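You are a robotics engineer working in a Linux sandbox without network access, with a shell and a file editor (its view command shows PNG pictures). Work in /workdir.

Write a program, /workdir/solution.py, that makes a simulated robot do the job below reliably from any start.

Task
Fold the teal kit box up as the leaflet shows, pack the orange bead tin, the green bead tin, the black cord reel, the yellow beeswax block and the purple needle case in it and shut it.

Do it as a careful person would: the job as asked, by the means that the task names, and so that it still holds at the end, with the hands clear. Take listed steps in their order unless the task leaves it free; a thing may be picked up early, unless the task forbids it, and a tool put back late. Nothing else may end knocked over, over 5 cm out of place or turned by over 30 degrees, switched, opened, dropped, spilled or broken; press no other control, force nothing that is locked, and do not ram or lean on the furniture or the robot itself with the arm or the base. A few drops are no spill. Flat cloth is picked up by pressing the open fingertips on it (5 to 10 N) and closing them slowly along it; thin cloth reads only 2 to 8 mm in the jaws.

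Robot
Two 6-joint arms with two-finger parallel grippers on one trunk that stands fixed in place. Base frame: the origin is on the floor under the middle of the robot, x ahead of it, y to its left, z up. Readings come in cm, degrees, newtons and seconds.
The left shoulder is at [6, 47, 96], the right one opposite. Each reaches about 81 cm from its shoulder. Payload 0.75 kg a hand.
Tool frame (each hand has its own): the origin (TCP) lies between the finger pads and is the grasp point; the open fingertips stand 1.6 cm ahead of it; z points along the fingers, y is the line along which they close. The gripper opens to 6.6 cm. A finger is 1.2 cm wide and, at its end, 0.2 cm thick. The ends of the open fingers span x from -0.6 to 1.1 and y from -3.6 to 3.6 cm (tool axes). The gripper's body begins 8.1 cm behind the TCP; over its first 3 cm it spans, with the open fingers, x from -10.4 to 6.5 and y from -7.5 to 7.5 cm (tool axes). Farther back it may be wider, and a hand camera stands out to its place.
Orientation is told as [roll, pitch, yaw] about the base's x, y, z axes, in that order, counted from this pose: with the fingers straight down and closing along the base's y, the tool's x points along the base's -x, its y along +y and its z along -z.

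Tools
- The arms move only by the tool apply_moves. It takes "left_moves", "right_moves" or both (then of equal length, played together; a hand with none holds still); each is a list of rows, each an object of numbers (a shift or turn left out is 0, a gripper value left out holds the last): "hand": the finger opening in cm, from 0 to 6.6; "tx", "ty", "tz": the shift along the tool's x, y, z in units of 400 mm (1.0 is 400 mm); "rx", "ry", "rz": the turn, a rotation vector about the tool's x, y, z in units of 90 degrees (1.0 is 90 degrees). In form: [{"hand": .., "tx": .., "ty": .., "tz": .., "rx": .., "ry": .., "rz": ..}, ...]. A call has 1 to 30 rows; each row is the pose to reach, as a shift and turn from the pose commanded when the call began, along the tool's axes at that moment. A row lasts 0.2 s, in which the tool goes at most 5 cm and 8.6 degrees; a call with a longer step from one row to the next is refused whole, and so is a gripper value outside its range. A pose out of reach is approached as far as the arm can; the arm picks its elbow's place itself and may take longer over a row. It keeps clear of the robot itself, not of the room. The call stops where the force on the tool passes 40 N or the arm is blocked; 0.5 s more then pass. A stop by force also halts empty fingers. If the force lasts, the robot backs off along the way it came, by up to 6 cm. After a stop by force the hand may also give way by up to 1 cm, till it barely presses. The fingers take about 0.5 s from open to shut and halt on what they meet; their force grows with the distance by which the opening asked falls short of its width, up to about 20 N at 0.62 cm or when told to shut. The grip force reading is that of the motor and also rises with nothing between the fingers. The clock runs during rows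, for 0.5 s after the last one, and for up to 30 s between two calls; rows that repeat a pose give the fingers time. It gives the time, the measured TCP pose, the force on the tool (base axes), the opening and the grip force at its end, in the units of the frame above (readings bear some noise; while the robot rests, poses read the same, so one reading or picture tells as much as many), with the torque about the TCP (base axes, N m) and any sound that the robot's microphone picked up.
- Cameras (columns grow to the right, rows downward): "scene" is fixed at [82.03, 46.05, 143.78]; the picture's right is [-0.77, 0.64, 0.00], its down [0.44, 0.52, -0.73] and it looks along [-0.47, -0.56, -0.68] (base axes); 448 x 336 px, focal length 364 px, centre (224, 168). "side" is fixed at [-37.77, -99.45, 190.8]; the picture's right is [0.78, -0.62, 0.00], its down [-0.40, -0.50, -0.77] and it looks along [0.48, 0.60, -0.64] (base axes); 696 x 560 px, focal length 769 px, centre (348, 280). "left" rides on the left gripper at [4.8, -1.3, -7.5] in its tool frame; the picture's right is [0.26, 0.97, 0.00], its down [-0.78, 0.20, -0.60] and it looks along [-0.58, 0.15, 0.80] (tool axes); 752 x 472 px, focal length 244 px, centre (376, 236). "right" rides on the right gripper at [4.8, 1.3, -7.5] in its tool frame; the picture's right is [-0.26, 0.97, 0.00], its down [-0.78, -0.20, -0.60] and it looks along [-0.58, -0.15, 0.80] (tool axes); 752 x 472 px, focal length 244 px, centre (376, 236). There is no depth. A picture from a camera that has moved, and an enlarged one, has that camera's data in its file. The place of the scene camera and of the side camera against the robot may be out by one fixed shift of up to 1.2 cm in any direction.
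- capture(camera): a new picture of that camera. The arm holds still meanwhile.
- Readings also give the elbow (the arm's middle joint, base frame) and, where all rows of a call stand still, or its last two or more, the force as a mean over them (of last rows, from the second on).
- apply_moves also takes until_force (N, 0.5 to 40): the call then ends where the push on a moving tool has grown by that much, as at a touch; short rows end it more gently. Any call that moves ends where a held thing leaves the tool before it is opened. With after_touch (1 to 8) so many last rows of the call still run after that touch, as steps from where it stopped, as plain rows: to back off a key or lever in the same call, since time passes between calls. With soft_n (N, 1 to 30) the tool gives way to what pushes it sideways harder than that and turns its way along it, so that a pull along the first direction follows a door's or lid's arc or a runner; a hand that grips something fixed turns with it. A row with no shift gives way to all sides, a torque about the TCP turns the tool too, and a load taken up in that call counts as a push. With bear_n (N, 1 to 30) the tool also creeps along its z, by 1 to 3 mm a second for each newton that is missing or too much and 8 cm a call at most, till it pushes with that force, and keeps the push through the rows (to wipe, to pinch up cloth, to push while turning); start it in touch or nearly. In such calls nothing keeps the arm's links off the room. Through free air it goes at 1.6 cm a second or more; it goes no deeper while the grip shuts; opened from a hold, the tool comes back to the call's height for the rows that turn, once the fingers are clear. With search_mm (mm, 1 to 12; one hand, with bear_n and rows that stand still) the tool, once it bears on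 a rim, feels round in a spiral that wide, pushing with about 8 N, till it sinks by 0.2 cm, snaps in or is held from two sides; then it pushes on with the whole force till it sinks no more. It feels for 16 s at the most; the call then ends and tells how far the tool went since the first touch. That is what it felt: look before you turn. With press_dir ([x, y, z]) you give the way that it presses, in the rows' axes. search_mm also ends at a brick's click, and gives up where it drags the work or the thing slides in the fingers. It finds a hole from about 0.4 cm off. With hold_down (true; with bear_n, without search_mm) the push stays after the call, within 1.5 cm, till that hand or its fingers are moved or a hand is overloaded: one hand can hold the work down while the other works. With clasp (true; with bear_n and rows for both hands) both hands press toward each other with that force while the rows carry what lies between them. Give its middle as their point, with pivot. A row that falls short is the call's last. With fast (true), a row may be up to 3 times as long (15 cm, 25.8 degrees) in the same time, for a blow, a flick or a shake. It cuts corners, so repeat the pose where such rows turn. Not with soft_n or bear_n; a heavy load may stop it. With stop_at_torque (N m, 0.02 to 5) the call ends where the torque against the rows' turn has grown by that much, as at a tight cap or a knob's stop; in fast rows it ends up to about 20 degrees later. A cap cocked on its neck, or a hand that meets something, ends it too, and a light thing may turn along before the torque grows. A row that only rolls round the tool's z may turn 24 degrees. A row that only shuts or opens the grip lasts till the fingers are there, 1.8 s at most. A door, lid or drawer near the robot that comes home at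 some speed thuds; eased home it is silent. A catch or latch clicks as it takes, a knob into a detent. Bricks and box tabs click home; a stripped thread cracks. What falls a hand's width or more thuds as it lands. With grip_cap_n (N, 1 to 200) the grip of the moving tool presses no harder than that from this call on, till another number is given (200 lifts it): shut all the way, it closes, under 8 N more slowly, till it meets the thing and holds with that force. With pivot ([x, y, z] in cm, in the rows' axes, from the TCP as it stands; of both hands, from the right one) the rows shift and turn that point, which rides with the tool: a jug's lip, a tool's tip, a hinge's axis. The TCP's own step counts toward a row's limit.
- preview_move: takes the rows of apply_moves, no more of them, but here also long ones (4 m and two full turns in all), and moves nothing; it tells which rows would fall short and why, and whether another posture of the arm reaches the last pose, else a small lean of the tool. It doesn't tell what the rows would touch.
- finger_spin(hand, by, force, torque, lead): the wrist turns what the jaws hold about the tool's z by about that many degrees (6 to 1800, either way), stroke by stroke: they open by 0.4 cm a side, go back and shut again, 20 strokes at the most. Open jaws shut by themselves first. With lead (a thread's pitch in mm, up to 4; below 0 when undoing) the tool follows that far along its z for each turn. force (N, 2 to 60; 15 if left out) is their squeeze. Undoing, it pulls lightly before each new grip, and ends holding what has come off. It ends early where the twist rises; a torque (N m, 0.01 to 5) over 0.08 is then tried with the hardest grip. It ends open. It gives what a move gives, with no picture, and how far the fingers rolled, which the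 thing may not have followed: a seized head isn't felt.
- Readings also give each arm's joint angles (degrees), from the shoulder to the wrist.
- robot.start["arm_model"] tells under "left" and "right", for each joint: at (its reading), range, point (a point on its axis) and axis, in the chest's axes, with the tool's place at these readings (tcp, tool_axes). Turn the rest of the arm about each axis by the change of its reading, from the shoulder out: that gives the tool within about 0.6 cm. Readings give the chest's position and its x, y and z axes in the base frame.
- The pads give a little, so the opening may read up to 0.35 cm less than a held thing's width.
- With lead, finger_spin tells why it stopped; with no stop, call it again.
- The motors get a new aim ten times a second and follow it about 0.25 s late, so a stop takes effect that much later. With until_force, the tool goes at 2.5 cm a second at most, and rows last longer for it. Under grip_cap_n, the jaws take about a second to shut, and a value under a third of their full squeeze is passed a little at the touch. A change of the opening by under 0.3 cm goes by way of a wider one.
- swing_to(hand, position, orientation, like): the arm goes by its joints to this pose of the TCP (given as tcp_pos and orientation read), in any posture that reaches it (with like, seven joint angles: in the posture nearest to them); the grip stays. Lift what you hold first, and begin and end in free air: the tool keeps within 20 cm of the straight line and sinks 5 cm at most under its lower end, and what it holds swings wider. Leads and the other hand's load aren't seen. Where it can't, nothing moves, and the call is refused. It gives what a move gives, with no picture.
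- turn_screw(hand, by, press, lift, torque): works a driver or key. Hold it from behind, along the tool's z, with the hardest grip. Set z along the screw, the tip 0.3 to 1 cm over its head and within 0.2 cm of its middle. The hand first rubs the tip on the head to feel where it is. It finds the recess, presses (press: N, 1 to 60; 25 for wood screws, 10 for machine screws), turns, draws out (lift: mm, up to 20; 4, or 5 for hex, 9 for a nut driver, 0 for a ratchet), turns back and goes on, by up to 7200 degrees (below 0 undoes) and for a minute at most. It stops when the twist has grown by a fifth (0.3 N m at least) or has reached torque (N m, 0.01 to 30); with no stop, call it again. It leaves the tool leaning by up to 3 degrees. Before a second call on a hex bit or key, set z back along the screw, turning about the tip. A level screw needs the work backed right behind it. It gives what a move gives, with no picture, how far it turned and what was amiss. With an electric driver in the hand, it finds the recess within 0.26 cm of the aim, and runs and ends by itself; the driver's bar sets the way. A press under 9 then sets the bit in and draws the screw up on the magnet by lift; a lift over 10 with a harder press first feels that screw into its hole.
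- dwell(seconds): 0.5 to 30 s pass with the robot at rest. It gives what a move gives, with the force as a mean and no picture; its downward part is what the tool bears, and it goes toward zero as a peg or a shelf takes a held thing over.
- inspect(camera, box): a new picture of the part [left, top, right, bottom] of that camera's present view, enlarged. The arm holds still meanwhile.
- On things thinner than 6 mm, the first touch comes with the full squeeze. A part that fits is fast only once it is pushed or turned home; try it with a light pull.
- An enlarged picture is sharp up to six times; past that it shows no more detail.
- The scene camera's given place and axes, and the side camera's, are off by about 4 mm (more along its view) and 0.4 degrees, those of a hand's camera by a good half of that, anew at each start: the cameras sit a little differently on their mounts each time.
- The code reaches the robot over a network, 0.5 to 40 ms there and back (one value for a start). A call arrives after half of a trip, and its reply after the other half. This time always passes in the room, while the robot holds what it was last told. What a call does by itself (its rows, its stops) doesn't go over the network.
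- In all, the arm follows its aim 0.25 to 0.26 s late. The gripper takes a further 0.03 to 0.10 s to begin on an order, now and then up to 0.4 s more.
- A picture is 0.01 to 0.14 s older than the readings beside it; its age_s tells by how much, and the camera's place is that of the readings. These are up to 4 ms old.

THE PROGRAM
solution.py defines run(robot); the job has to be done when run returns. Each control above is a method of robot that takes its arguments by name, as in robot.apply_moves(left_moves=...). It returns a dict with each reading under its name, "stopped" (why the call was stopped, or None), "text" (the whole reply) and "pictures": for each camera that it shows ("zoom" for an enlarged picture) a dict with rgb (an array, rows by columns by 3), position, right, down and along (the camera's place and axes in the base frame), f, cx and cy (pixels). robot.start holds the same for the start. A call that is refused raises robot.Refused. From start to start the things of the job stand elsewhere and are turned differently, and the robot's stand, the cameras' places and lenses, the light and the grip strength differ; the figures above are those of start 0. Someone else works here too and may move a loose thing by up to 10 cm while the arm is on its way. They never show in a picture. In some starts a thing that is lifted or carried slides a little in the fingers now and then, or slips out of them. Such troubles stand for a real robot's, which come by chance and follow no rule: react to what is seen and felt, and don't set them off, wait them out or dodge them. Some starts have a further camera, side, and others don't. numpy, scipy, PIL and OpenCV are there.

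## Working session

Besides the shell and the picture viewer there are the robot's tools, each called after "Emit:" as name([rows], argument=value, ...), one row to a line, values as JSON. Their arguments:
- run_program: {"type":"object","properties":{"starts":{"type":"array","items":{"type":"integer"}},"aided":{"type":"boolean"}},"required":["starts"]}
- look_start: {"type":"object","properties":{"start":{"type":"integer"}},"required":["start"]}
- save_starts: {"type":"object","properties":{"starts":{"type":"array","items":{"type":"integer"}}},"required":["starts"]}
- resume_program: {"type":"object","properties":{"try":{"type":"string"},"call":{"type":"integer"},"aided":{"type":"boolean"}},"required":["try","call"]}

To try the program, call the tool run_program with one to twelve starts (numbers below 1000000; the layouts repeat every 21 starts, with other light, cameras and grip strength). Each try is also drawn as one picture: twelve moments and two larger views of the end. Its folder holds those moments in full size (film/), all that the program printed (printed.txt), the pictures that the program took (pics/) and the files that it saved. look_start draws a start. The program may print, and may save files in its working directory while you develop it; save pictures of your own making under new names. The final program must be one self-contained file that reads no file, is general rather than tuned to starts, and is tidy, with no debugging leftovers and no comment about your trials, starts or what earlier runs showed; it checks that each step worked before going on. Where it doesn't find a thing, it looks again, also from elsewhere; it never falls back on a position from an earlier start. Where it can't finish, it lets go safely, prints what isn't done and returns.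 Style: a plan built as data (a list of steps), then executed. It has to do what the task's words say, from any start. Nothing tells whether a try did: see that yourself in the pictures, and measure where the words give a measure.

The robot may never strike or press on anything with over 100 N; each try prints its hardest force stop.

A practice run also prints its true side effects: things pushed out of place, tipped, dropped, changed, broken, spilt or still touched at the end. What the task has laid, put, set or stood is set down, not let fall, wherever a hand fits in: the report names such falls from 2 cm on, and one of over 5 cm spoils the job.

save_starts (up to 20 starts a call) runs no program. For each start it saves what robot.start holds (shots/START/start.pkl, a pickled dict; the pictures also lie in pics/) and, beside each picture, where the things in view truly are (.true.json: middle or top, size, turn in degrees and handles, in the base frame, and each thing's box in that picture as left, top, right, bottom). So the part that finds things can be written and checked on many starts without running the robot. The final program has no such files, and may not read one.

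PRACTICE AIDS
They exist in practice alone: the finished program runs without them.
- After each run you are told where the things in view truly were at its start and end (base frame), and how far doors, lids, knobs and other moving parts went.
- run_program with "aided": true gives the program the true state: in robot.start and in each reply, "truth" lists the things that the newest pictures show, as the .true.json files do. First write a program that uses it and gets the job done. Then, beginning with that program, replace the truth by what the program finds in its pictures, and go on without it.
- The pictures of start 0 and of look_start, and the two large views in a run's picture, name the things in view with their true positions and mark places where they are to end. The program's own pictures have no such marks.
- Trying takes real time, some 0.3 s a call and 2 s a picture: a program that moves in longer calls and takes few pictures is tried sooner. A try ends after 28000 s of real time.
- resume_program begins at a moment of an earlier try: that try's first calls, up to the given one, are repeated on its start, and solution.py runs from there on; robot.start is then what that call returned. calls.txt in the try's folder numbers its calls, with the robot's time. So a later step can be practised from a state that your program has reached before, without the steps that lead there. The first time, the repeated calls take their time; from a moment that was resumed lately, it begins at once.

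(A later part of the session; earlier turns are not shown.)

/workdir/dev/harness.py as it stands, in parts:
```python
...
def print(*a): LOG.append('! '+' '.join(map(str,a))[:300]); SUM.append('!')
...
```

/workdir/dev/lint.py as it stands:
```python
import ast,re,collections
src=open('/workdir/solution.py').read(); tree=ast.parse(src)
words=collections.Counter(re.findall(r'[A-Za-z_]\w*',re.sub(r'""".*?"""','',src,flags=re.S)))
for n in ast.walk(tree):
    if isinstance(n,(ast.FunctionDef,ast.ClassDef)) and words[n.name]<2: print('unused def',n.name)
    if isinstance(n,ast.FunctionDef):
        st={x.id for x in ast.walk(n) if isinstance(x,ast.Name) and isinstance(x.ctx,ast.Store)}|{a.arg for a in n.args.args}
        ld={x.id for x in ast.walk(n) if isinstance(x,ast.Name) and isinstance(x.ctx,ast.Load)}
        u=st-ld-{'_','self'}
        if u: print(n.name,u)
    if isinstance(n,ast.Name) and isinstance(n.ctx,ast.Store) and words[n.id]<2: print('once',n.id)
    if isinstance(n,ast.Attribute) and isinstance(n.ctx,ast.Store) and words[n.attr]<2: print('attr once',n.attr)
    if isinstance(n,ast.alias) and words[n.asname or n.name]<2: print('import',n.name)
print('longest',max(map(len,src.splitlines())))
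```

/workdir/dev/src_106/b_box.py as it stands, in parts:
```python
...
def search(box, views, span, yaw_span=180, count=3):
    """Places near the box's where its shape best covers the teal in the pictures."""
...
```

View /workdir/runs/107_start20/film.png

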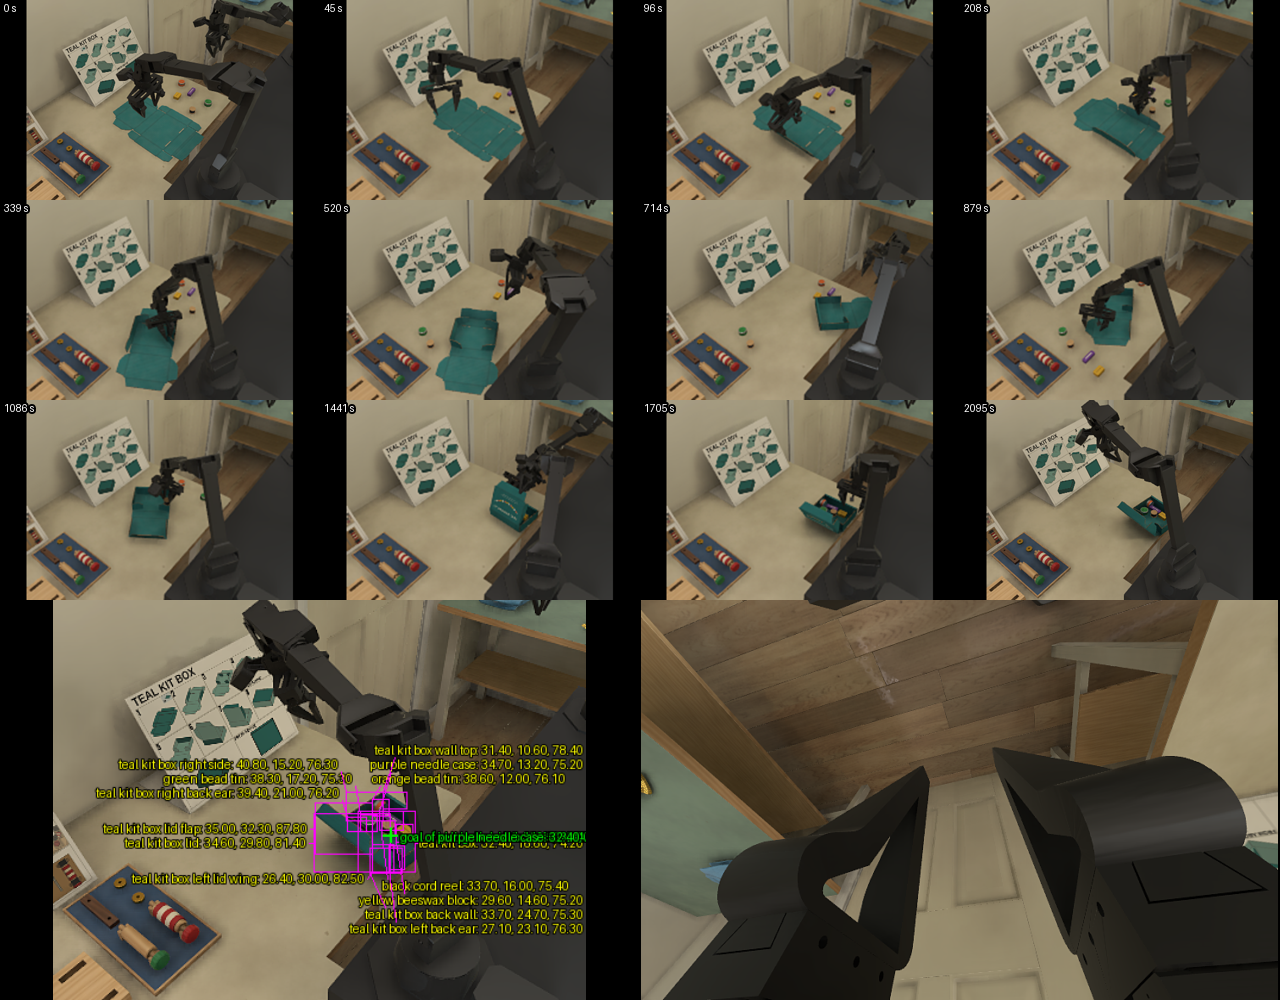

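```bash
cd /workdir && for f in $(ls -d runs/09[0-9]_* runs/10[0-9]_* 2>/dev/null); do [ -f $f/log.txt ] || continue; grep -q '^# lid' $f/log.txt && echo -n "." ; awk -v r=$f '/^# /{t=$0} /left the tool/{s=1} /isn.t in the hand/{print "\n" r, t, (s?"SLIP":"miss"); s=0}' $f/log.txt; done | grep -v '^$' | cut -c1-120; ls -d runs/09[0-9]_* runs/10[0-9]_* | wc -l; grep -n "def clearance" -A32 src/c_room.py; grep -n "def spot_thing" -A62 src/c_room.py
```

```text
....
runs/090_start6 # black cord reel call 735 t=1229 SLIP
.
runs/090_start7 # front wall call 329 t=600 SLIP
.
runs/090_start9 # yellow beeswax block call 586 t=1096 SLIP
.
runs/091_start0 # green bead tin call 643 t=1130 SLIP
..
runs/091_start10 # back wall call 502 t=929 SLIP
.
runs/091_start12 # front wall call 314 t=648 SLIP
...
runs/091_start3 # purple needle case call 614 t=1119 SLIP
runs/091_start4 # front wall call 272 t=509 SLIP
.
runs/091_start6 # front wall call 262 t=510 SLIP
.
runs/091_start8 # orange bead tin call 714 t=1279 SLIP
runs/092_start16 # black cord reel call 937 t=1445 SLIP
.
runs/092_start17 # back wall call 599 t=1083 SLIP
.
runs/092_start23 # back wall call 531 t=1012 SLIP
...
runs/092_start9 # green bead tin call 647 t=1202 SLIP
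..
runs/094_start1 # orange bead tin call 641 t=1145 SLIP
.....
runs/094_start5 # purple needle case call 669 t=1146 SLIP
.......
runs/095_start31 # back wall call 570 t=1076 SLIP
.
runs/095_start34 # green bead tin call 1019 t=1645 SLIP
.
runs/095_start35 # orange bead tin call 724 t=1241 SLIP
.......
runs/098_start22 # black cord reel call 723 t=1231 SLIP
.
runs/098_start25 # front wall call 286 t=547 SLIP
.
runs/098_start27 # purple needle case call 719 t=1237 SLIP
..
runs/098_start29 # yellow beeswax block call 757 t=1348 SLIP
........
runs/100_start36 # purple needle case call 641 t=1077 SLIP
.
runs/100_start38 # back wall call 505 t=905 SLIP
runs/100_start38 # back wall call 548 t=964 miss
runs/100_start38 # green bead tin call 702 t=1174 SLIP
.........
runs/101_start47 # purple needle case call 693 t=1204 SLIP
.
runs/101_start48 # green bead tin call 772 t=1258 SLIP
.
runs/101_start49 # orange bead tin call 691 t=1219 SLIP
....
runs/104_start48 # back wall call 617 t=1038 SLIP
.
runs/104_start53 # back wall call 601 t=1114 SLIP
..
runs/104_start55 # orange bead tin call 712 t=1202 SLIP
.
runs/104_start56 # purple needle case call 620 t=1084 SLIP
...
runs/104_start59 # back wall call 583 t=1044 SLIP
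...
runs/105_start64 # purple needle case call 656 t=1181 SLIP
.
runs/105_start65 # front wall call 263 t=449 SLIP
..
runs/105_start67 # green bead tin call 721 t=1216 SLIP
..
runs/105_start69 # orange bead tin call 747 t=1284 SLIP
...
runs/107_start20 # front wall call 249 t=447 SLIP
runs/107_start20 # orange bead tin call 719 t=1200 SLIP
..
runs/107_start80 # yellow beeswax block call 618 t=1067 SLIP
.....
runs/107_start87 # black cord reel call 719 t=1300 SLIP
..
runs/107_start89 # wall top call 275 t=472 SLIP
.
runs/107_start90 # orange bead tin call 757 t=1336 SLIP
.
runs/107_start91 # back wall call 557 t=1020 SLIP
runs/107_start91 # purple needle case call 676 t=1187 miss
147
196:    def clearance(self, side, tcps, rots, box, floor=3.0):
197-        """The leeway in each pose of a way through free air, over the table's things and the box."""
198-        room, q = self.leeway(side, tcps, rots, TRUNK_FRONT)
199-        hand = tcps[:, None] + WHOLE_HAND @ np.swapaxes(rots, -1, -2)
200-        height = hand[..., 2] - TABLE
201-        room = np.minimum(room, height.min(1) - floor)
202-        room = np.minimum(room, np.maximum(lookup(self.to_clutter, hand) - 0.5, height - CLUTTER_HEIGHT).min(1))
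203-        if box:
204-            room = np.minimum(room, KDTree(box.points(FACES)).query(hand)[0].min(1) - 1.2)
205-        return np.where(abs(np.diff(q, axis=0, prepend=q[:1])).max(1) > 2.6, -9, room)
206-
207-    def gap_at(self, box, places):
208-        """How far the card stays from the clutter, the robot and the table's right end with the box at each place."""
209-        outline = box.moved(ZERO).points(EDGES[::11])
210-        points = outline @ np.swapaxes(turn(places[:, 2:] * UP), 1, 2) + (places * [1, 1, 0])[:, None]
211-        nearest = np.where(outline[:, 2] > TABLE + 2, PLATFORM_EDGE + 1, MAST_FRONT + 1)
212-        overhang = points[..., 1].mean(1) - self.rightmost
213-        return np.minimum(np.minimum(lookup(self.to_clutter, points), points[..., 0] - nearest).min(1), overhang - 1)
214-
215-
216-# ---------------------------------------------------------------- looking
217-
218-BEST_PIXEL = np.array([376.0, 120.0])
219-HAND_PICTURE = np.array([752, 472])
220-
221-
222-def clear_of_fingers(side, local):
223-    """Which points, given in a hand camera's axes, that camera can see."""
224-    clear = np.zeros(HAND_PICTURE[::-1], np.uint8)
225-    clear[8:-8, 8:-8] = 1
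226-    cv2.fillPoly(clear, [np.int32(o * HAND_LENS[0] + HAND_LENS[1]) for o in finger_outlines(side)], 0)
227-    pixels = HAND_LENS[1] + HAND_LENS[0] * local[..., :2] / np.maximum(local[..., 2:], 0.1)
228-    pixels = np.clip(pixels, 0, HAND_PICTURE - 1).astype(int)
80:def spot_thing(thing, top, allowed):
81-    """Where a patch of the thing's colour and size stands alone, if anywhere."""
82-    cell = top.points[1, 0, 0] - top.points[0, 0, 0]
83-    like, ring = top.like(thing), disc((thing.radius + 1.3) / cell, (thing.radius + 0.5) / cell)
84-    score = cv2.filter2D(like, -1, disc(thing.width * 0.42 / cell))
85-    score = allowed * (score - cv2.filter2D(like + 0.7 * (top.odd & ~top.teal) + 0.4 * ~top.seen, -1, ring))
86-    if score.max() < 0.22:
87-        return None
88-    best = ndimage.label(score > 0.85 * score.max())[0]
89-    return top.points[best == best.flat[score.argmax()]].mean(0)[:2]
90-
91-
92-def measure_thing(thing, view, near, bare):
93-    """A thing's middle and the direction of its length, from its outline in a close picture."""
94-    top = TopView([view], grid_points(near - 6, (120, 120), 0.1, thing.height / 2), bare)
95-    distance = norm(top.points[..., :2] - near, axis=2)
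96-    solid = ndimage.binary_fill_holes(top.odd & ~top.teal & (distance < thing.radius + 1.5))
97-    labels = ndimage.label(ndimage.binary_opening(solid, disc(4) > 0))[0]
98-    votes = np.bincount(labels.ravel(), (distance < thing.width / 2).ravel())[1:]
99-    if not votes.any():
100-        return None
101-    blob = labels == votes.argmax() + 1
102-    middle, sides, angle = cv2.minAreaRect(top.points[blob][:, :2].astype(np.float32))
103-    fits = all(-0.6 < seen - true < 2.0 for seen, true in zip(sorted(sides), (thing.width, thing.length)))
104-    if not fits or not top.seen[ndimage.binary_dilation(blob, iterations=2)].all():
105-        return None
106-    if max(THINGS, key=lambda other: top.like(other)[blob].sum()) is not thing:
107-        return None
108-    return np.array([*middle, angle + 90 * (sides[1] > sides[0])])
109-
110-
111-# ---------------------------------------------------------------- the room
112-
113-def block(xs, ys, zs):
114-    return [(x, y, z) for x in xs for y in ys for z in zs]
115-
116-
117-def finger_backs(width):
118-    """Points on the backs of the opened fingers, from their ends up."""
119-    return np.array([(x, side * (width / 2 + 0.2 + 0.3 * up), TIP - up) for up in (0, 2, 4) for side in (1, -1) for x in (-0.6, 0.8)])
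120-
121-
122-HAND_BODY = np.array(block((-2.7, 1.9), (-7.6, 7.6), (-7.1, -9.9)) + block((6.6,), (-3.3, 3.3), (-6.8,))
123-                     + block((-11.9,), (-2.7, 2.7), (-9.2, -13.6)) + block((-4.3, 2.5), (0,), (-16, -23)))
124-WHOLE_HAND = np.concatenate([HAND_BODY, block((0,), (-3.4, 0, 3.4), (TIP, -1)) + block((0,), (-5.5, 0, 5.5), (-4, -7))
125-                             + block((-9, -6, 4), (-2.7, 2.7), (-8,))])
126-TABLE_EDGE, PLATFORM_EDGE, PLATFORM_TOP, MAST_FRONT, TRUNK_FRONT = 24.5, 20.3, 83.3, 13.0, 16.5
127-LEAFLET_SLOPE, CLUTTER_HEIGHT = 0.3, 9.0
128-MAP_CORNER, MAP_CELL, MAP_SHAPE = np.array([10.0, -40.0]), 0.25, (300, 440)
129-MAP_POINTS = grid_points(MAP_CORNER, MAP_SHAPE, MAP_CELL, 0)
130-
131-
132-def lookup(image, points):
133-    cells = ((points[..., :2] - MAP_CORNER) / MAP_CELL + 0.5).astype(int)
134-    return image[np.clip(cells[..., 0], 0, MAP_SHAPE[0] - 1), np.clip(cells[..., 1], 0, MAP_SHAPE[1] - 1)]
135-
136-
137-def distance_to(points, others):
138-    return KDTree(others[:, :2]).query(points[..., :2])[0]
139-
140-
141-class Room:
142-    """What stands in the way of the hands and of the box."""
```

```bash
cd /workdir && sed -n 268,312p src/e_job.py; cat dev/extra.py; cat dev/harness.py | head -120; sed -n 520,567p src/d_tasks.py
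```

```text
            if share > 0.8 - 0.07 * count and sharp and count + 1 >= looks:
                self.update(box.folded(LOCKED) if box['front wall'] > UPRIGHT else box)
                return True
        return False

    def update(self, box):
        """Takes a new state of the box; what is packed goes along with it."""
        for thing in filter(self.inside, self.things):
            self.things[thing][:2] = box.at(*(on_table(self.things[thing]) - self.box.origin) @ self.box.axes)[:2]
        self.box = box

    # ------------------------------------------------------------ moving the box

    def loose_things(self):
        return [thing for thing in self.things if not self.inside(thing)]

    def inside(self, thing):
        x, y, _ = (on_table(self.things[thing]) - self.box.origin) @ self.box.axes
        return abs(x) < 7.3 and -4.4 < y < 4.8 and self.box['front wall'] > UPRIGHT

    def gaps(self, points, places):
        """How far each loose thing is from the low ones of these points, at each place of the box."""
        points, axes = points[points[:, 2] < TABLE + 3], turn(places[:, 2:] * UP)
        return {thing: distance_to(np.einsum('ni,nij->nj', on_table(self.things[thing]) - places * [1, 1, 0], axes), points)
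                - thing.radius for thing in self.loose_things()}

    def crowding(self, points, places):
        """What it costs that these points come near the loose things, at each place of the box."""
        return sum((np.clip(4 - gap, 0, 3) / 3 + (gap < 1.5) * (1 + 40 * (thing in self.stuck))
                    for thing, gap in self.gaps(points, places).items()), np.zeros(len(places)))

    def fitness(self, task, box, places):
        """The leeway that a task has at each place of the box, for each of its choices."""
        box = box.moved(ZERO)
        return np.array([np.min([self.room.leeway_at(side, ways, places) for side, ways in task.course(box, choice).items()]
                                + [np.full(len(places), 9.0)], 0) for choice in task.choices])

    def workspace(self, task):
        """The card, the hands' low parts in a task and what else it needs free, for the box at the origin."""
        box = self.box.moved(ZERO)
        hands = [way.tcp + WHOLE_HAND @ way.rot.T for ways in task.course(box, task.choices[0]).values() for way in ways]
        return np.concatenate([box.points(FACES), task.KEEP_FREE, *[hand[hand[:, 2] < TABLE + 3] for hand in hands]])

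    def ready(self, task):
        here = self.box.place[None]
_n2=Job.note
def _note2(s,*v):
    if v[0] in('over','pressed') or v[0]=='lead' and v[1] in(126,168):
        r=s.robot.capture(camera='right'); cv2.imwrite('r%d.png'%s.robot.n,r['pictures']['right']['rgb'][::,::,::-1])
    if v[0]=='swept':
        v=(*v,_true(s.robot,['left side','right side']).split('@')[0])
    _n2(s,*v)
Job.note=_note2


# ---- development harness
import time as _time, pickle as _pickle, base64 as _b64, traceback as _tb, zlib as _zlib
SHORT=dict(zip(NAMES[1:],'FW WT IW BW LID FL LS LF LB LW RS RF RB RW'.split()))
def _f(v):
    if isinstance(v,np.ndarray): return str(np.round(v,2).tolist()).replace(' ','')
    return '%.2f'%v if isinstance(v,(float,np.floating)) else str(v)
class Spy:
    def __init__(s,r): s.r,s.start,s.Refused,s.n,s.T,s.t,s.pics=r,r.start,r.Refused,CALL0[0],{},r.start.get('time',0),0; s.eat(r.start)
    def eat(s,rep):
        s.t=rep.get('time',s.t)
        for t in rep.get('truth',[]): s.T[t['name'].replace('teal kit box ','').replace('lid wing','wing').replace('lid flap','flap')]=t
    def __getattr__(s,name):
        def f(**k):
            s.n+=1; rep=getattr(s.r,name)(**k); s.eat(rep)
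            if rep.get('stopped'): LOG.append('  STOP '+rep['stopped'][:130])
            LOG.extend('  SHORT '+k[:5]+str(v)[:110] for k,v in rep.items() if 'out of reach' in k)
            if rep.get('heard'): LOG.append('  heard '+str(rep['heard']))
            return rep
        return f
LOG=[]; CALL0=[0]
def _true(spy,names=None):
    T=spy.T
    if 'teal kit box' not in T: return ''
    b=T['teal kit box']; return ' '.join('%s%.0f'%(v,T[k]['now']) for k,v in SHORT.items() if k in T and (k in names if names else abs(T[k]['now'])>1))+' @%.1f,%.1f,%.0f t%.0f'%(*b['centre'][:2],b['yaw'],b['tilt'])
def _note(s,*v):
    a=s.active; names=list(getattr(s,'cur',Task).outcome)
    if names and names[0] in('wall top','front wall'): names=['front wall','wall top','inner wall']
    if names and names[0] in('back wall',): names=['back wall','lid','flap']
    LOG.append('  %d %s w%.2f g%.0f F%.0f/%.0f | %s'%(s.robot.n,' '.join(map(_f,v)),a.width,a.squeeze,a.reply[a.side+'_contact_force'][2],a.reply[('left','right')[a.side=='left']+'_contact_force'][2],_true(s.robot,names or ['x'])))
    open('log.txt','w').write('\n'.join(LOG))
Job.note=_note
def _state(job,plan):
    return dict(err=[a.errors for a in job.arms],box=job.box.state,things={t.name:p for t,p in job.things.items()},parked=job.parked,rightmost=job.room.rightmost,
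        clutter=_zlib.compress(np.packbits(job.room.to_clutter==0).tobytes()),edge=job.room.far_edge[0].astype(np.float16),table=job.room.table.astype(np.float16),step=len(plan),mount=[a.mount for a in job.arms],sent=[tuple(a.sent) for a in job.arms])
def _restore(job,plan,c):
    for a,e,m,sent in zip(job.arms,c['err'],c['mount'],c['sent']): a.errors=e; a.mount=m; a.take_stock(); a.sent=Way(*sent)
    job.box=Box(c['box']); job.things={t:c['things'][t.name] for t in THINGS}; job.parked=c['parked']; job.room.rightmost=c['rightmost']
    m=np.unpackbits(np.frombuffer(_zlib.decompress(c['clutter']),np.uint8))[:MAP_SHAPE[0]*MAP_SHAPE[1]].reshape(MAP_SHAPE)>0
    job.room.to_clutter=ndimage.distance_transform_edt(~m)*MAP_CELL; job.room.far_edge=np.tile(c['edge'].astype(float),(MAP_SHAPE[0],1)); job.room.table=c['table'].astype(float); job.room.usable=job.room.to_clutter>1.5
    del plan[:len(plan)-c['step']]
_attempt=Job.attempt
def _att(job,tasks):
    job.cur=tasks[0]; LOG.append('# %s call %d t=%.0f'%(tasks[0].name,job.robot.n,job.robot.t))
    open('ck_%d.pkl'%job.robot.n,'wb').write(_pickle.dumps(_state(job,job.plan)))
    try: _attempt(job,tasks)
    finally:
        LOG.append('= est '+' '.join('%s%.0f'%(v,job.box[k]) for k,v in SHORT.items() if abs(job.box[k])>1)+' @%.1f,%.1f,%.0f'%tuple(job.box.place)); LOG.append('= tru '+_true(job.robot))
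        SUM.append(SHORT.get(tasks[0].name,tasks[0].name.split()[0])+('%.0f'%job.box[tasks[0].name] if tasks[0].name in SHORT else '+' if tasks[0].done(job) else '-')); job.note('end')
    if _time.time()-T0>LIMIT: raise Trouble('dev time limit')
Job.attempt=_att
SUM=[]; T0=_time.time()
def print(*a): LOG.append('! '+' '.join(map(str,a))[:300]); SUM.append('!')
def run(robot):
    import builtins
    CK=None
    if robot.start.get('time',0)>5:
        CALL0[0],CK=CKS[min(CKS,key=lambda T:abs(T-robot.start['time']))]
        c=_pickle.loads(_b64.b64decode(CK)); robot.start['pictures']={s:dict(position=ZERO,right=X,down=Y,along=UP) for s in SHOULDER}
    job,plan=Job(Spy(robot)),make_plan(); job.plan=plan
    try:
        if CK: _restore(job,plan,c)
        else:
            job.survey(); T=job.robot.T
            LOG.append('survey '+_f(job.box.place)+' '+_true(job.robot)+' '+' '.join(_f(p[:2]-T[t.name]['centre'][:2]) for t,p in job.things.items() if t.name in T))
            cv2.imwrite('map.png',(np.exp(TopView(job.views,MAP_POINTS,job.room.bare(job.box)).light)*120*(1+0*MAP_POINTS[...,0])+100*(job.room.to_clutter==0))[::-1,::-1].clip(0,255).astype(np.uint8))
        while plan and len(make_plan())-len(plan)<STOP:
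            job.carry_out(plan[0][1],[t for _,ts in plan[1:] for t in ts]); plan.pop(0)
        open('ck_%d.pkl'%job.robot.n,'wb').write(_pickle.dumps(_state(job,plan))); LOG.append('# fin call %d t=%.0f'%(job.robot.n,job.robot.t))
    except Trouble as e: LOG.append('TROUBLE %s'%e); SUM.append('TROUBLE %s'%str(e)[:80]); job.let_go()
    except Exception: LOG.append(_tb.format_exc()); SUM.append('CRASH '+_tb.format_exc()[-200:])
    open('log.txt','w').write('\n'.join(LOG))
    builtins.print(*SUM,'| calls',job.robot.n,'t %.0f real %.0f cpu %.0f'%(job.robot.t,_time.time()-T0,_time.process_time()))
        """Waypoints that get the flap between the jaws, and its pose then; one that droops is pushed back first."""
        wall, lid, flap = (section.box[name] for name in ('back wall', 'lid', 'flap'))
        direction = np.clip(wall + lid + flap, 58, 140)
        back = max(0, wall + lid + flap - direction - 10) / 2
        crease = along_card((4.35, wall - back), (11.8, lid - back), face=0)
        pose = bearing(crease), direction, norm(crease) - 16.15
        if not back:
            return [self.flap(section, *pose, at, 3) for at in (9, 5.5, 1.9)], pose
        under = [along_card((4.35, wall - by), (11.8, lid - by), (3.6, flap), face=0) - 1.7 * heading(direction)
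                 for by in np.linspace(0, back, 5)]
        beside = under[0] - 1.3 * heading(direction - 90)
        ways = [section.inner(spot, direction - 90, WIDE) for spot in (beside + 4 * heading(direction), beside, *under)]
        return ways + [section.inner(under[-1], direction - 90, width) for width in (5, 3.6, 2.4, 1.4)], pose

    def left_course(self, section):
        ways = self.reaching(section)[0]
        return [ways[0], ways[1], ways[-1], *[self.flap(section, *pose) for pose in (self.HALFWAY, *self.STOPS)]]

    def work(self, job, section):
        arm, (ways, pose) = job.left, self.reaching(section)
        job.travel(arm, ways[0].shifted(UP * 2), alone=False)
        arm.move(*ways, hold=1)
        job.note('reach', section.tips(arm))
        arm.move(self.flap(section, *pose, grip=0), hold=2, grip_cap_n=200)
        job.note('grip', section.tips(arm))
        for stop in self.STOPS:
            poses = [pose, self.HALFWAY, stop] if min(pose[0], stop[0]) < 35 else [pose, stop]
            arm.move(*[self.flap(section, *each) for each in densify(poses, (3, 4, 0.2))])
            arm.wait(self.DWELL)
            job.note('raised', section.tips(arm))
            pose = stop
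        arm.move(*[self.flap(section, *each) for each in np.linspace(pose, self.REST, 10)])
        arm.move(self.flap(section, *self.REST, grip=4), hold=1)
        arm.move(self.flap(section, *self.REST, at=8, grip=WIDE))


class Straighten(RaiseBack):
    """Bends the lid and the flap back out by laying them down behind the box, and raises the back wall again."""
    name, outcome, looks = 'bent flap', {'back wall': 40, 'lid': 22, 'flap': 61}, 2
    STOPS, DWELL, REST = [(10, 62, 0.3), (100, 145, 0.65)], 12, (62, 128, -0.15)
    KEEP_FREE = Task.KEEP_FREE

    def review(self, job):
        """The flap was never bent out this far, so the pictures were misread."""
        if job.box['flap'] < 45:
            job.box = job.box.folded(self.outcome)
```

```bash
cd /workdir && python3 - <<'E'
import glob,re
for f in sorted(glob.glob('runs/09*/log.txt')+glob.glob('runs/10*/log.txt')):
    L=open(f).read().split('\n'); H=[i for i,l in enumerate(L) if l.startswith('# ')]+[len(L)]
    for a,b,c in zip(H,H[1:],H[2:]+[len(L)]):
        name=L[a].split(' call')[0][2:]
        sec=L[a:b]
        if any("isn't in the hand" in l for l in sec) and name.split()[0] in('orange','green','black','yellow','purple'):
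            later=[L[h].split(' call')[0][2:] for h in H[:-1] if h>a]
            car=[l for l in sec if ' carry ' in l]
            st=[re.search(r'row \d+',l).group() for l in sec if 'left the tool' in l and re.search(r'row \d+',l)]
            print(f[5:-8],name,'again' if name in later else 'INSIDE',len(car),st,open(f[:-7]+'printed.txt').read().strip()[-90:].split('|')[0][-50:])
E
```

```text
090_start6 black cord reel again 1 [] ! LID46 TROUBLE the lid doesn't stay as it should 
090_start9 yellow beeswax block again 1 [] ! LID48 TROUBLE the lid doesn't stay as it should 
091_start0 green bead tin again 1 [] range+ ! green- green- green+ black- black+ LID80 
091_start3 purple needle case again 1 [] urple- purple+ orange+ green+ black- black+ LID74 
091_start8 orange bead tin again 1 [] ! LID58 TROUBLE the lid doesn't stay as it should 
092_start16 black cord reel again 1 [] BLE the black cord reel doesn't stay as it should 
092_start9 green bead tin again 1 []  ! green- green+ black- black+ LID105 LID85 LID92 
094_start1 orange bead tin again 2 ['row 3'] ple+ ! orange- orange+ green+ black- black+ LID93 
094_start5 purple needle case again 1 [] purple- orange+ green+ black+ purple+ LID84 LID89 
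095_start34 green bead tin again 1 [] low+ purple+ orange+ ! green- green+ black+ LID91 
095_start35 orange bead tin again 1 [] ! LID56 TROUBLE the lid doesn't stay as it should 
098_start22 black cord reel again 1 [] rple+ orange+ green+ ! black- black- black+ LID92 
098_start27 purple needle case again 1 [] 2 LID82 TROUBLE the lid doesn't stay as it should 
098_start29 yellow beeswax block again 1 [] ellow+ purple+ orange+ green+ black- black+ LID91 
100_start36 purple needle case again 1 [] + green+ black+ ! bent+ LID15 ! bent+ LID30 LID90 
100_start38 green bead tin again 3 ['row 13'] UBLE the green bead tin doesn't stay as it should 
101_start47 purple needle case again 1 [] rple- purple- purple+ orange+ green+ black+ LID92 
101_start48 green bead tin again 1 []  ! LID2 TROUBLE the lid doesn't stay as it should 
101_start49 orange bead tin again 2 ['row 2', 'row 1'] ow+ purple+ ! orange- orange+ green+ black+ LID91 
104_start55 orange bead tin again 2 ['row 2'] - LID23 TROUBLE the lid doesn't stay as it should 
104_start56 purple needle case again 1 [] + LID26 TROUBLE the lid doesn't stay as it should 
105_start64 purple needle case again 1 [] + LID27 TROUBLE the lid doesn't stay as it should 
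105_start67 green bead tin again 1 [] + LID28 TROUBLE the lid doesn't stay as it should 
105_start69 orange bead tin again 3 ['row 3'] range- orange+ green+ black+ ! bent+ LID23 LID102 
107_start20 orange bead tin INSIDE 4 ['row 9'] ! LID22 TROUBLE the lid doesn't stay as it should 
107_start80 yellow beeswax block again 1 [] le- ! purple+ ! orange+ ! green+ ! black+ ! LID99 
107_start87 black cord reel again 1 [] e+ ! green+ ! black- ! ! black- ! black+ ! LID107 
107_start90 orange bead tin again 2 ['row 3'] nge- ! orange+ ! green+ ! black- ! black+ ! LID92 
107_start91 purple needle case again 1 [] le- ! purple+ ! orange+ ! green+ ! black+ ! LID92 
```

```bash
cd /workdir && ./mk.py final && python3 dev/lint.py; cp solution.py dev/solution_108.py; cp -r src dev/src_108; grep -n "note(\|\.active\|harness\|truth" solution.py | head; diff solution.py dev/solution_106.py | grep -c '^[<>]'
```

```text
14:41 2291
unused def run
unused def __getitem__
course {'choice', 'box'}
review {'job'}
take_hold {'job'}
longest 146
52
```

Emit:
run_program(starts=[92,93,94,95,96,97,98,99,100,101,102,103])

```text
start 92: the program ran to its end; ended at 1415 s after 889 calls; force stops 0; side effects: none; picture: runs/108_start92/film.png
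truly, at the start (base frame, cm): teal kit box middle [44.7, 16.5, 74.1], turned -168.0 degrees; orange bead tin middle [41.9, -20.4, 75.0], turned -39.0 degrees; teal kit box inside top [44.7, 16.4, 74.3], turned -168.0 degrees; green bead tin middle [35.8, -13.6, 75.0], turned 60.0 degrees; black cord reel middle [48.5, -15.3, 75.1], turned 62.0 degrees; yellow beeswax block middle [28.3, -16.6, 74.9], turned 92.0 degrees; purple needle case middle [55.7, -14.9, 74.8], turned -139.0 degrees; teal kit box right back ear middle [36.0, 5.9, 74.1], turned to 0.0 degrees (shut 90.0, open 0.0); teal kit box right side middle [34.1, 14.2, 74.1], turned to 0.0 degrees (shut 90.0, open 0.0); teal kit box right lid wing middle [38.8, -2.1, 74.1], turned to 0.0 degrees (shut 90.0, open 0.0); teal kit box right front ear middle [32.3, 22.8, 74.1], turned to -0.0 degrees (shut 90.0, open 0.0); teal kit box back wall middle [46.5, 8.2, 74.1], turned to -0.0 degrees (shut 90.0, open 0.0); teal kit box lid middle [48.3, 0.3, 74.1], turned to 0.0 degrees (shut 90.0, open 0.0); teal kit box front wall middle [42.9, 24.9, 74.1], turned to -0.0 degrees (shut 90.0, open 0.0); teal kit box lid flap middle [49.9, -7.1, 74.1], turned to 0.0 degrees (shut 90.0, open 0.0); teal kit box wall top middle [42.3, 27.3, 74.1], turned to 0.0 degrees (shut 90.0, open 0.0)
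truly, at the end (base frame, cm): teal kit box middle [33.6, 15.6, 74.1], turned 0.0 degrees; orange bead tin middle [29.5, 17.3, 75.3], turned -35.0 degrees; teal kit box inside top [33.6, 15.7, 74.3], turned 0.0 degrees; green bead tin middle [37.9, 16.9, 75.3], turned -136.0 degrees; black cord reel middle [33.3, 17.9, 75.4], turned 105.0 degrees; yellow beeswax block middle [29.6, 13.4, 75.2], turned 1.0 degrees; purple needle case middle [36.8, 13.5, 75.1], turned 180.0 degrees; teal kit box right back ear middle [39.7, 21.5, 76.2], turned to 92.7 degrees (shut 90.0, open 0.0); teal kit box right lid wing middle [41.6, 16.1, 76.5], turned to 96.8 degrees (shut 90.0, open 0.0); teal kit box back wall middle [33.6, 22.1, 76.3], turned to 87.5 degrees (shut 90.0, open 0.0); teal kit box right side middle [42.2, 15.6, 76.3], turned to 91.6 degrees (shut 90.0, open 0.0); teal kit box lid middle [33.6, 16.3, 78.1], turned to 95.5 degrees (shut 90.0, open 0.0); teal kit box left back ear middle [27.4, 21.5, 76.3], turned to 92.0 degrees (shut 90.0, open 0.0); teal kit box wall top middle [33.6, 9.5, 78.5], turned to 88.8 degrees (shut 90.0, open 0.0); teal kit box right front ear middle [39.5, 9.5, 76.2], turned to 89.6 degrees (shut 90.0, open 0.0); teal kit box lid flap middle [33.6, 10.3, 76.1], turned to 84.1 degrees (shut 90.0, open 0.0)
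truly, parts that move: teal kit box right back ear turns from 90 (shut) to 0 (open) degrees: 0 at the start, -46.2 to 172 on the way, 92.7 at the end; teal kit box right side turns from 90 (shut) to 0 (open) degrees: 0 at the start, 0 to 150.9 on the way, 91.6 at the end; teal kit box right lid wing turns from 90 (shut) to 0 (open) degrees: 0 at the start, 0 to 172 on the way, 96.8 at the end; teal kit box right front ear turns from 90 (shut) to 0 (open) degrees: -0 at the start, -46.3 to 143.6 on the way, 89.6 at the end; teal kit box back wall turns from 90 (shut) to 0 (open) degrees: -0 at the start, -0.3 to 87.5 on the way, 87.5 at the end; teal kit box lid turns from 90 (shut) to 0 (open) degrees: 0 at the start, -1.3 to 95.5 on the way, 95.5 at the end; teal kit box front wall turns from 90 (shut) to 0 (open) degrees: -0 at the start, -0.2 to 92.9 on the way, 89.3 at the end; teal kit box lid flap turns from 90 (shut) to 0 (open) degrees: 0 at the start, 0 to 133.8 on the way, 84.1 at the end
Worked on the right side; right side at 23 degrees.
Worked on the right side; right side at 68 degrees.
Worked on the right side; right side at 82 degrees.
Worked on the left side; left side at 29 degrees.
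Worked on the left side; left side at 68 degrees.
Worked on the left side; left side at 85 degrees.
Worked on the right side; right side at 90 degrees.
Worked on the left front ear; left front ear at 75 degrees.
Worked on the right front ear; right front ear at 79 degrees.
Worked on the left back ear; left back ear at 75 degrees.
Worked on the right back ear; right back ear at 82 degrees.
Worked on the wall top; wall top at -5 degrees; inner wall at 2 degrees.
Worked on the wall top; wall top at -5 degrees; inner wall at 3 degrees.
Worked on the wall top; wall top at -2 degrees; inner wall at 2 degrees.
Worked on the wall top; wall top at 10 degrees; inner wall at 4 degrees.
Worked on the wall top; wall top at 26 degrees; inner wall at 7 degrees.
Worked on the wall top; wall top at 60 degrees; inner wall at 6 degrees.
Worked on the front wall; front wall at 29 degrees.
Worked on the inner wall; front wall at 90 degrees; wall top at 83 degrees; inner wall at 96 degrees; left side at 90 degrees; right side at 90 degrees; left front ear at 90 degrees; right front ear at 90 degrees.
Worked on the left back ear; left back ear at 103 degrees.
Worked on the right back ear; right back ear at 104 degrees.
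Worked on the left wing; left wing at 41 degrees.
Worked on the left wing; left wing at 68 degrees.
Worked on the left wing; left wing at 101 degrees.
Worked on the right wing; right wing at 42 degrees.
Worked on the right wing; right wing at 68 degrees.
Worked on the right wing; right wing at 97 degrees.
Worked on the flap; flap at 36 degrees.
Worked on the flap; flap at 68 degrees.
Worked on the back wall; back wall at 39 degrees; lid at 1 degrees.
Worked on the yellow beeswax block.
Worked on the yellow beeswax block.
Worked on the purple needle case.
Worked on the purple needle case.
Worked on the orange bead tin.
Worked on the green bead tin.
Worked on the green bead tin.
Worked on the green bead tin.
Worked on the black cord reel.
Worked on the black cord reel.
Worked on the lid; back wall at 88 degrees; lid at 91 degrees; flap at 62 degrees.

start 93: the program ran to its end; ended at 1540 s after 844 calls; force stops 1, the hardest at 40 N; side effects: none; picture: runs/108_start93/film.png
truly, at the start (base frame, cm): teal kit box middle [37.9, 7.4, 74.1], turned -82.0 degrees; orange bead tin middle [39.0, -19.6, 75.0], turned 92.0 degrees; teal kit box inside top [38.1, 7.4, 74.3], turned -82.0 degrees; green bead tin middle [28.4, -14.0, 75.0], turned 93.0 degrees; black cord reel middle [47.0, -20.6, 75.1], turned -157.0 degrees; yellow beeswax block middle [52.5, -11.2, 74.9], turned -32.0 degrees; purple needle case middle [38.1, -11.8, 74.8], turned -72.0 degrees; teal kit box front wall middle [29.4, 6.2, 74.1], turned to -0.0 degrees (shut 90.0, open 0.0); teal kit box wall top middle [27.0, 5.8, 74.1], turned to -0.0 degrees (shut 90.0, open 0.0); teal kit box inner wall middle [24.5, 5.5, 74.1], turned to 0.0 degrees (shut 90.0, open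 0.0); teal kit box right side middle [39.4, -3.4, 74.1], turned to 0.0 degrees (shut 90.0, open 0.0); teal kit box right front ear middle [30.7, -4.5, 74.1], turned to -0.0 degrees (shut 90.0, open 0.0); teal kit box back wall middle [46.4, 8.5, 74.1], turned to -0.0 degrees (shut 90.0, open 0.0); teal kit box left side middle [36.4, 18.1, 74.1], turned to 0.0 degrees (shut 90.0, open 0.0); teal kit box left front ear middle [27.7, 16.8, 74.1], turned to -0.0 degrees (shut 90.0, open 0.0); teal kit box right back ear middle [47.8, -2.2, 74.1], turned to 0.0 degrees (shut 90.0, open 0.0)
truly, at the end (base frame, cm): teal kit box middle [33.3, 12.8, 74.1], turned 3.0 degrees; orange bead tin middle [28.7, 13.8, 75.3], turned 89.0 degrees; teal kit box inside top [33.3, 12.9, 74.3], turned 3.0 degrees; green bead tin middle [37.2, 13.9, 75.3], turned 67.0 degrees; black cord reel middle [33.0, 15.1, 75.4], turned 161.0 degrees; yellow beeswax block middle [29.8, 10.4, 75.2], turned 4.0 degrees; purple needle case middle [36.6, 10.6, 75.1], turned -177.0 degrees; teal kit box lid middle [33.3, 13.5, 78.1], turned to 95.9 degrees (shut 90.0, open 0.0); teal kit box wall top middle [33.7, 6.7, 78.5], turned to 89.3 degrees (shut 90.0, open 0.0); teal kit box left lid wing middle [25.4, 12.9, 76.5], turned to 99.0 degrees (shut 90.0, open 0.0); teal kit box left side middle [24.7, 12.3, 76.3], turned to 89.8 degrees (shut 90.0, open 0.0); teal kit box inner wall middle [33.6, 7.1, 76.3], turned to 89.7 degrees (shut 90.0, open 0.0); teal kit box left front ear middle [27.7, 6.4, 76.3], turned to 89.5 degrees (shut 90.0, open 0.0); teal kit box lid flap middle [33.6, 7.5, 76.1], turned to 83.7 degrees (shut 90.0, open 0.0); teal kit box front wall middle [33.7, 6.4, 76.3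], turned to 89.3 degrees (shut 90.0, open 0.0); teal kit box left back ear middle [26.8, 18.5, 76.3], turned to 89.4 degrees (shut 90.0, open 0.0)
truly, parts that move: teal kit box front wall turns from 90 (shut) to 0 (open) degrees: -0 at the start, -0.2 to 92.4 on the way, 89.3 at the end; teal kit box wall top turns from 90 (shut) to 0 (open) degrees: -0 at the start, -0 to 115.3 on the way, 89.3 at the end; teal kit box inner wall turns from 90 (shut) to 0 (open) degrees: 0 at the start, -4.6 to 108.8 on the way, 89.7 at the end; teal kit box right side turns from 90 (shut) to 0 (open) degrees: 0 at the start, 0 to 147.4 on the way, 91.5 at the end; teal kit box right front ear turns from 90 (shut) to 0 (open) degrees: -0 at the start, -32.3 to 135.7 on the way, 89.6 at the end; teal kit box back wall turns from 90 (shut) to 0 (open) degrees: -0 at the start, -0.4 to 87.3 on the way, 87.3 at the end; teal kit box left side turns from 90 (shut) to 0 (open) degrees: 0 at the start, 0 to 147.8 on the way, 89.8 at the end; teal kit box left front ear turns from 90 (shut) to 0 (open) degrees: -0 at the start, -33.1 to 146.1 on the way, 89.5 at the end
degrees.
Worked on the left side; left side at 62 degrees.
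Worked on the left side; left side at 88 degrees.
Worked on the right side; right side at 18 degrees.
Worked on the right side; right side at 68 degrees.
Worked on the right side; right side at 80 degrees.
Worked on the right side; right side at 87 degrees.
Worked on the left front ear; left front ear at 80 degrees.
Broke off work on the right front ear: stopped in row 29 (left hand): the force on the tool passed its limit at 40 N (the readings are from after the stop); the commanded pose is now the measured one.
Worked on the right front ear; right front ear at 74 degrees.
Worked on the left back ear; left back ear at 80 degrees.
Worked on the right back ear; right back ear at 80 degrees.
Worked on the wall top; wall top at -1 degrees; inner wall at 2 degrees.
Worked on the wall top; wall top at 0 degrees; inner wall at 1 degrees.
Worked on the wall top; wall top at -0 degrees; inner wall at 2 degrees.
Worked on the wall top; wall top at 10 degrees; inner wall at 3 degrees.
Worked on the wall top; wall top at 26 degrees; inner wall at 1 degrees.
Worked on the wall top; wall top at 60 degrees; inner wall at 7 degrees.
Worked on the front wall; front wall at 29 degrees.
Worked on the inner wall; front wall at 90 degrees; wall top at 83 degrees; inner wall at 96 degrees; left side at 90 degrees; right side at 90 degrees; left front ear at 90 degrees; right front ear at 90 degrees.
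Worked on the left back ear; left back ear at 103 degrees.
Worked on the right back ear; right back ear at 104 degrees.
Worked on the left wing; left wing at 40 degrees.
Worked on the left wing; left wing at 68 degrees.
Worked on the left wing; left wing at 100 degrees.
Worked on the right wing; right wing at 42 degrees.
Worked on the right wing; right wing at 69 degrees.
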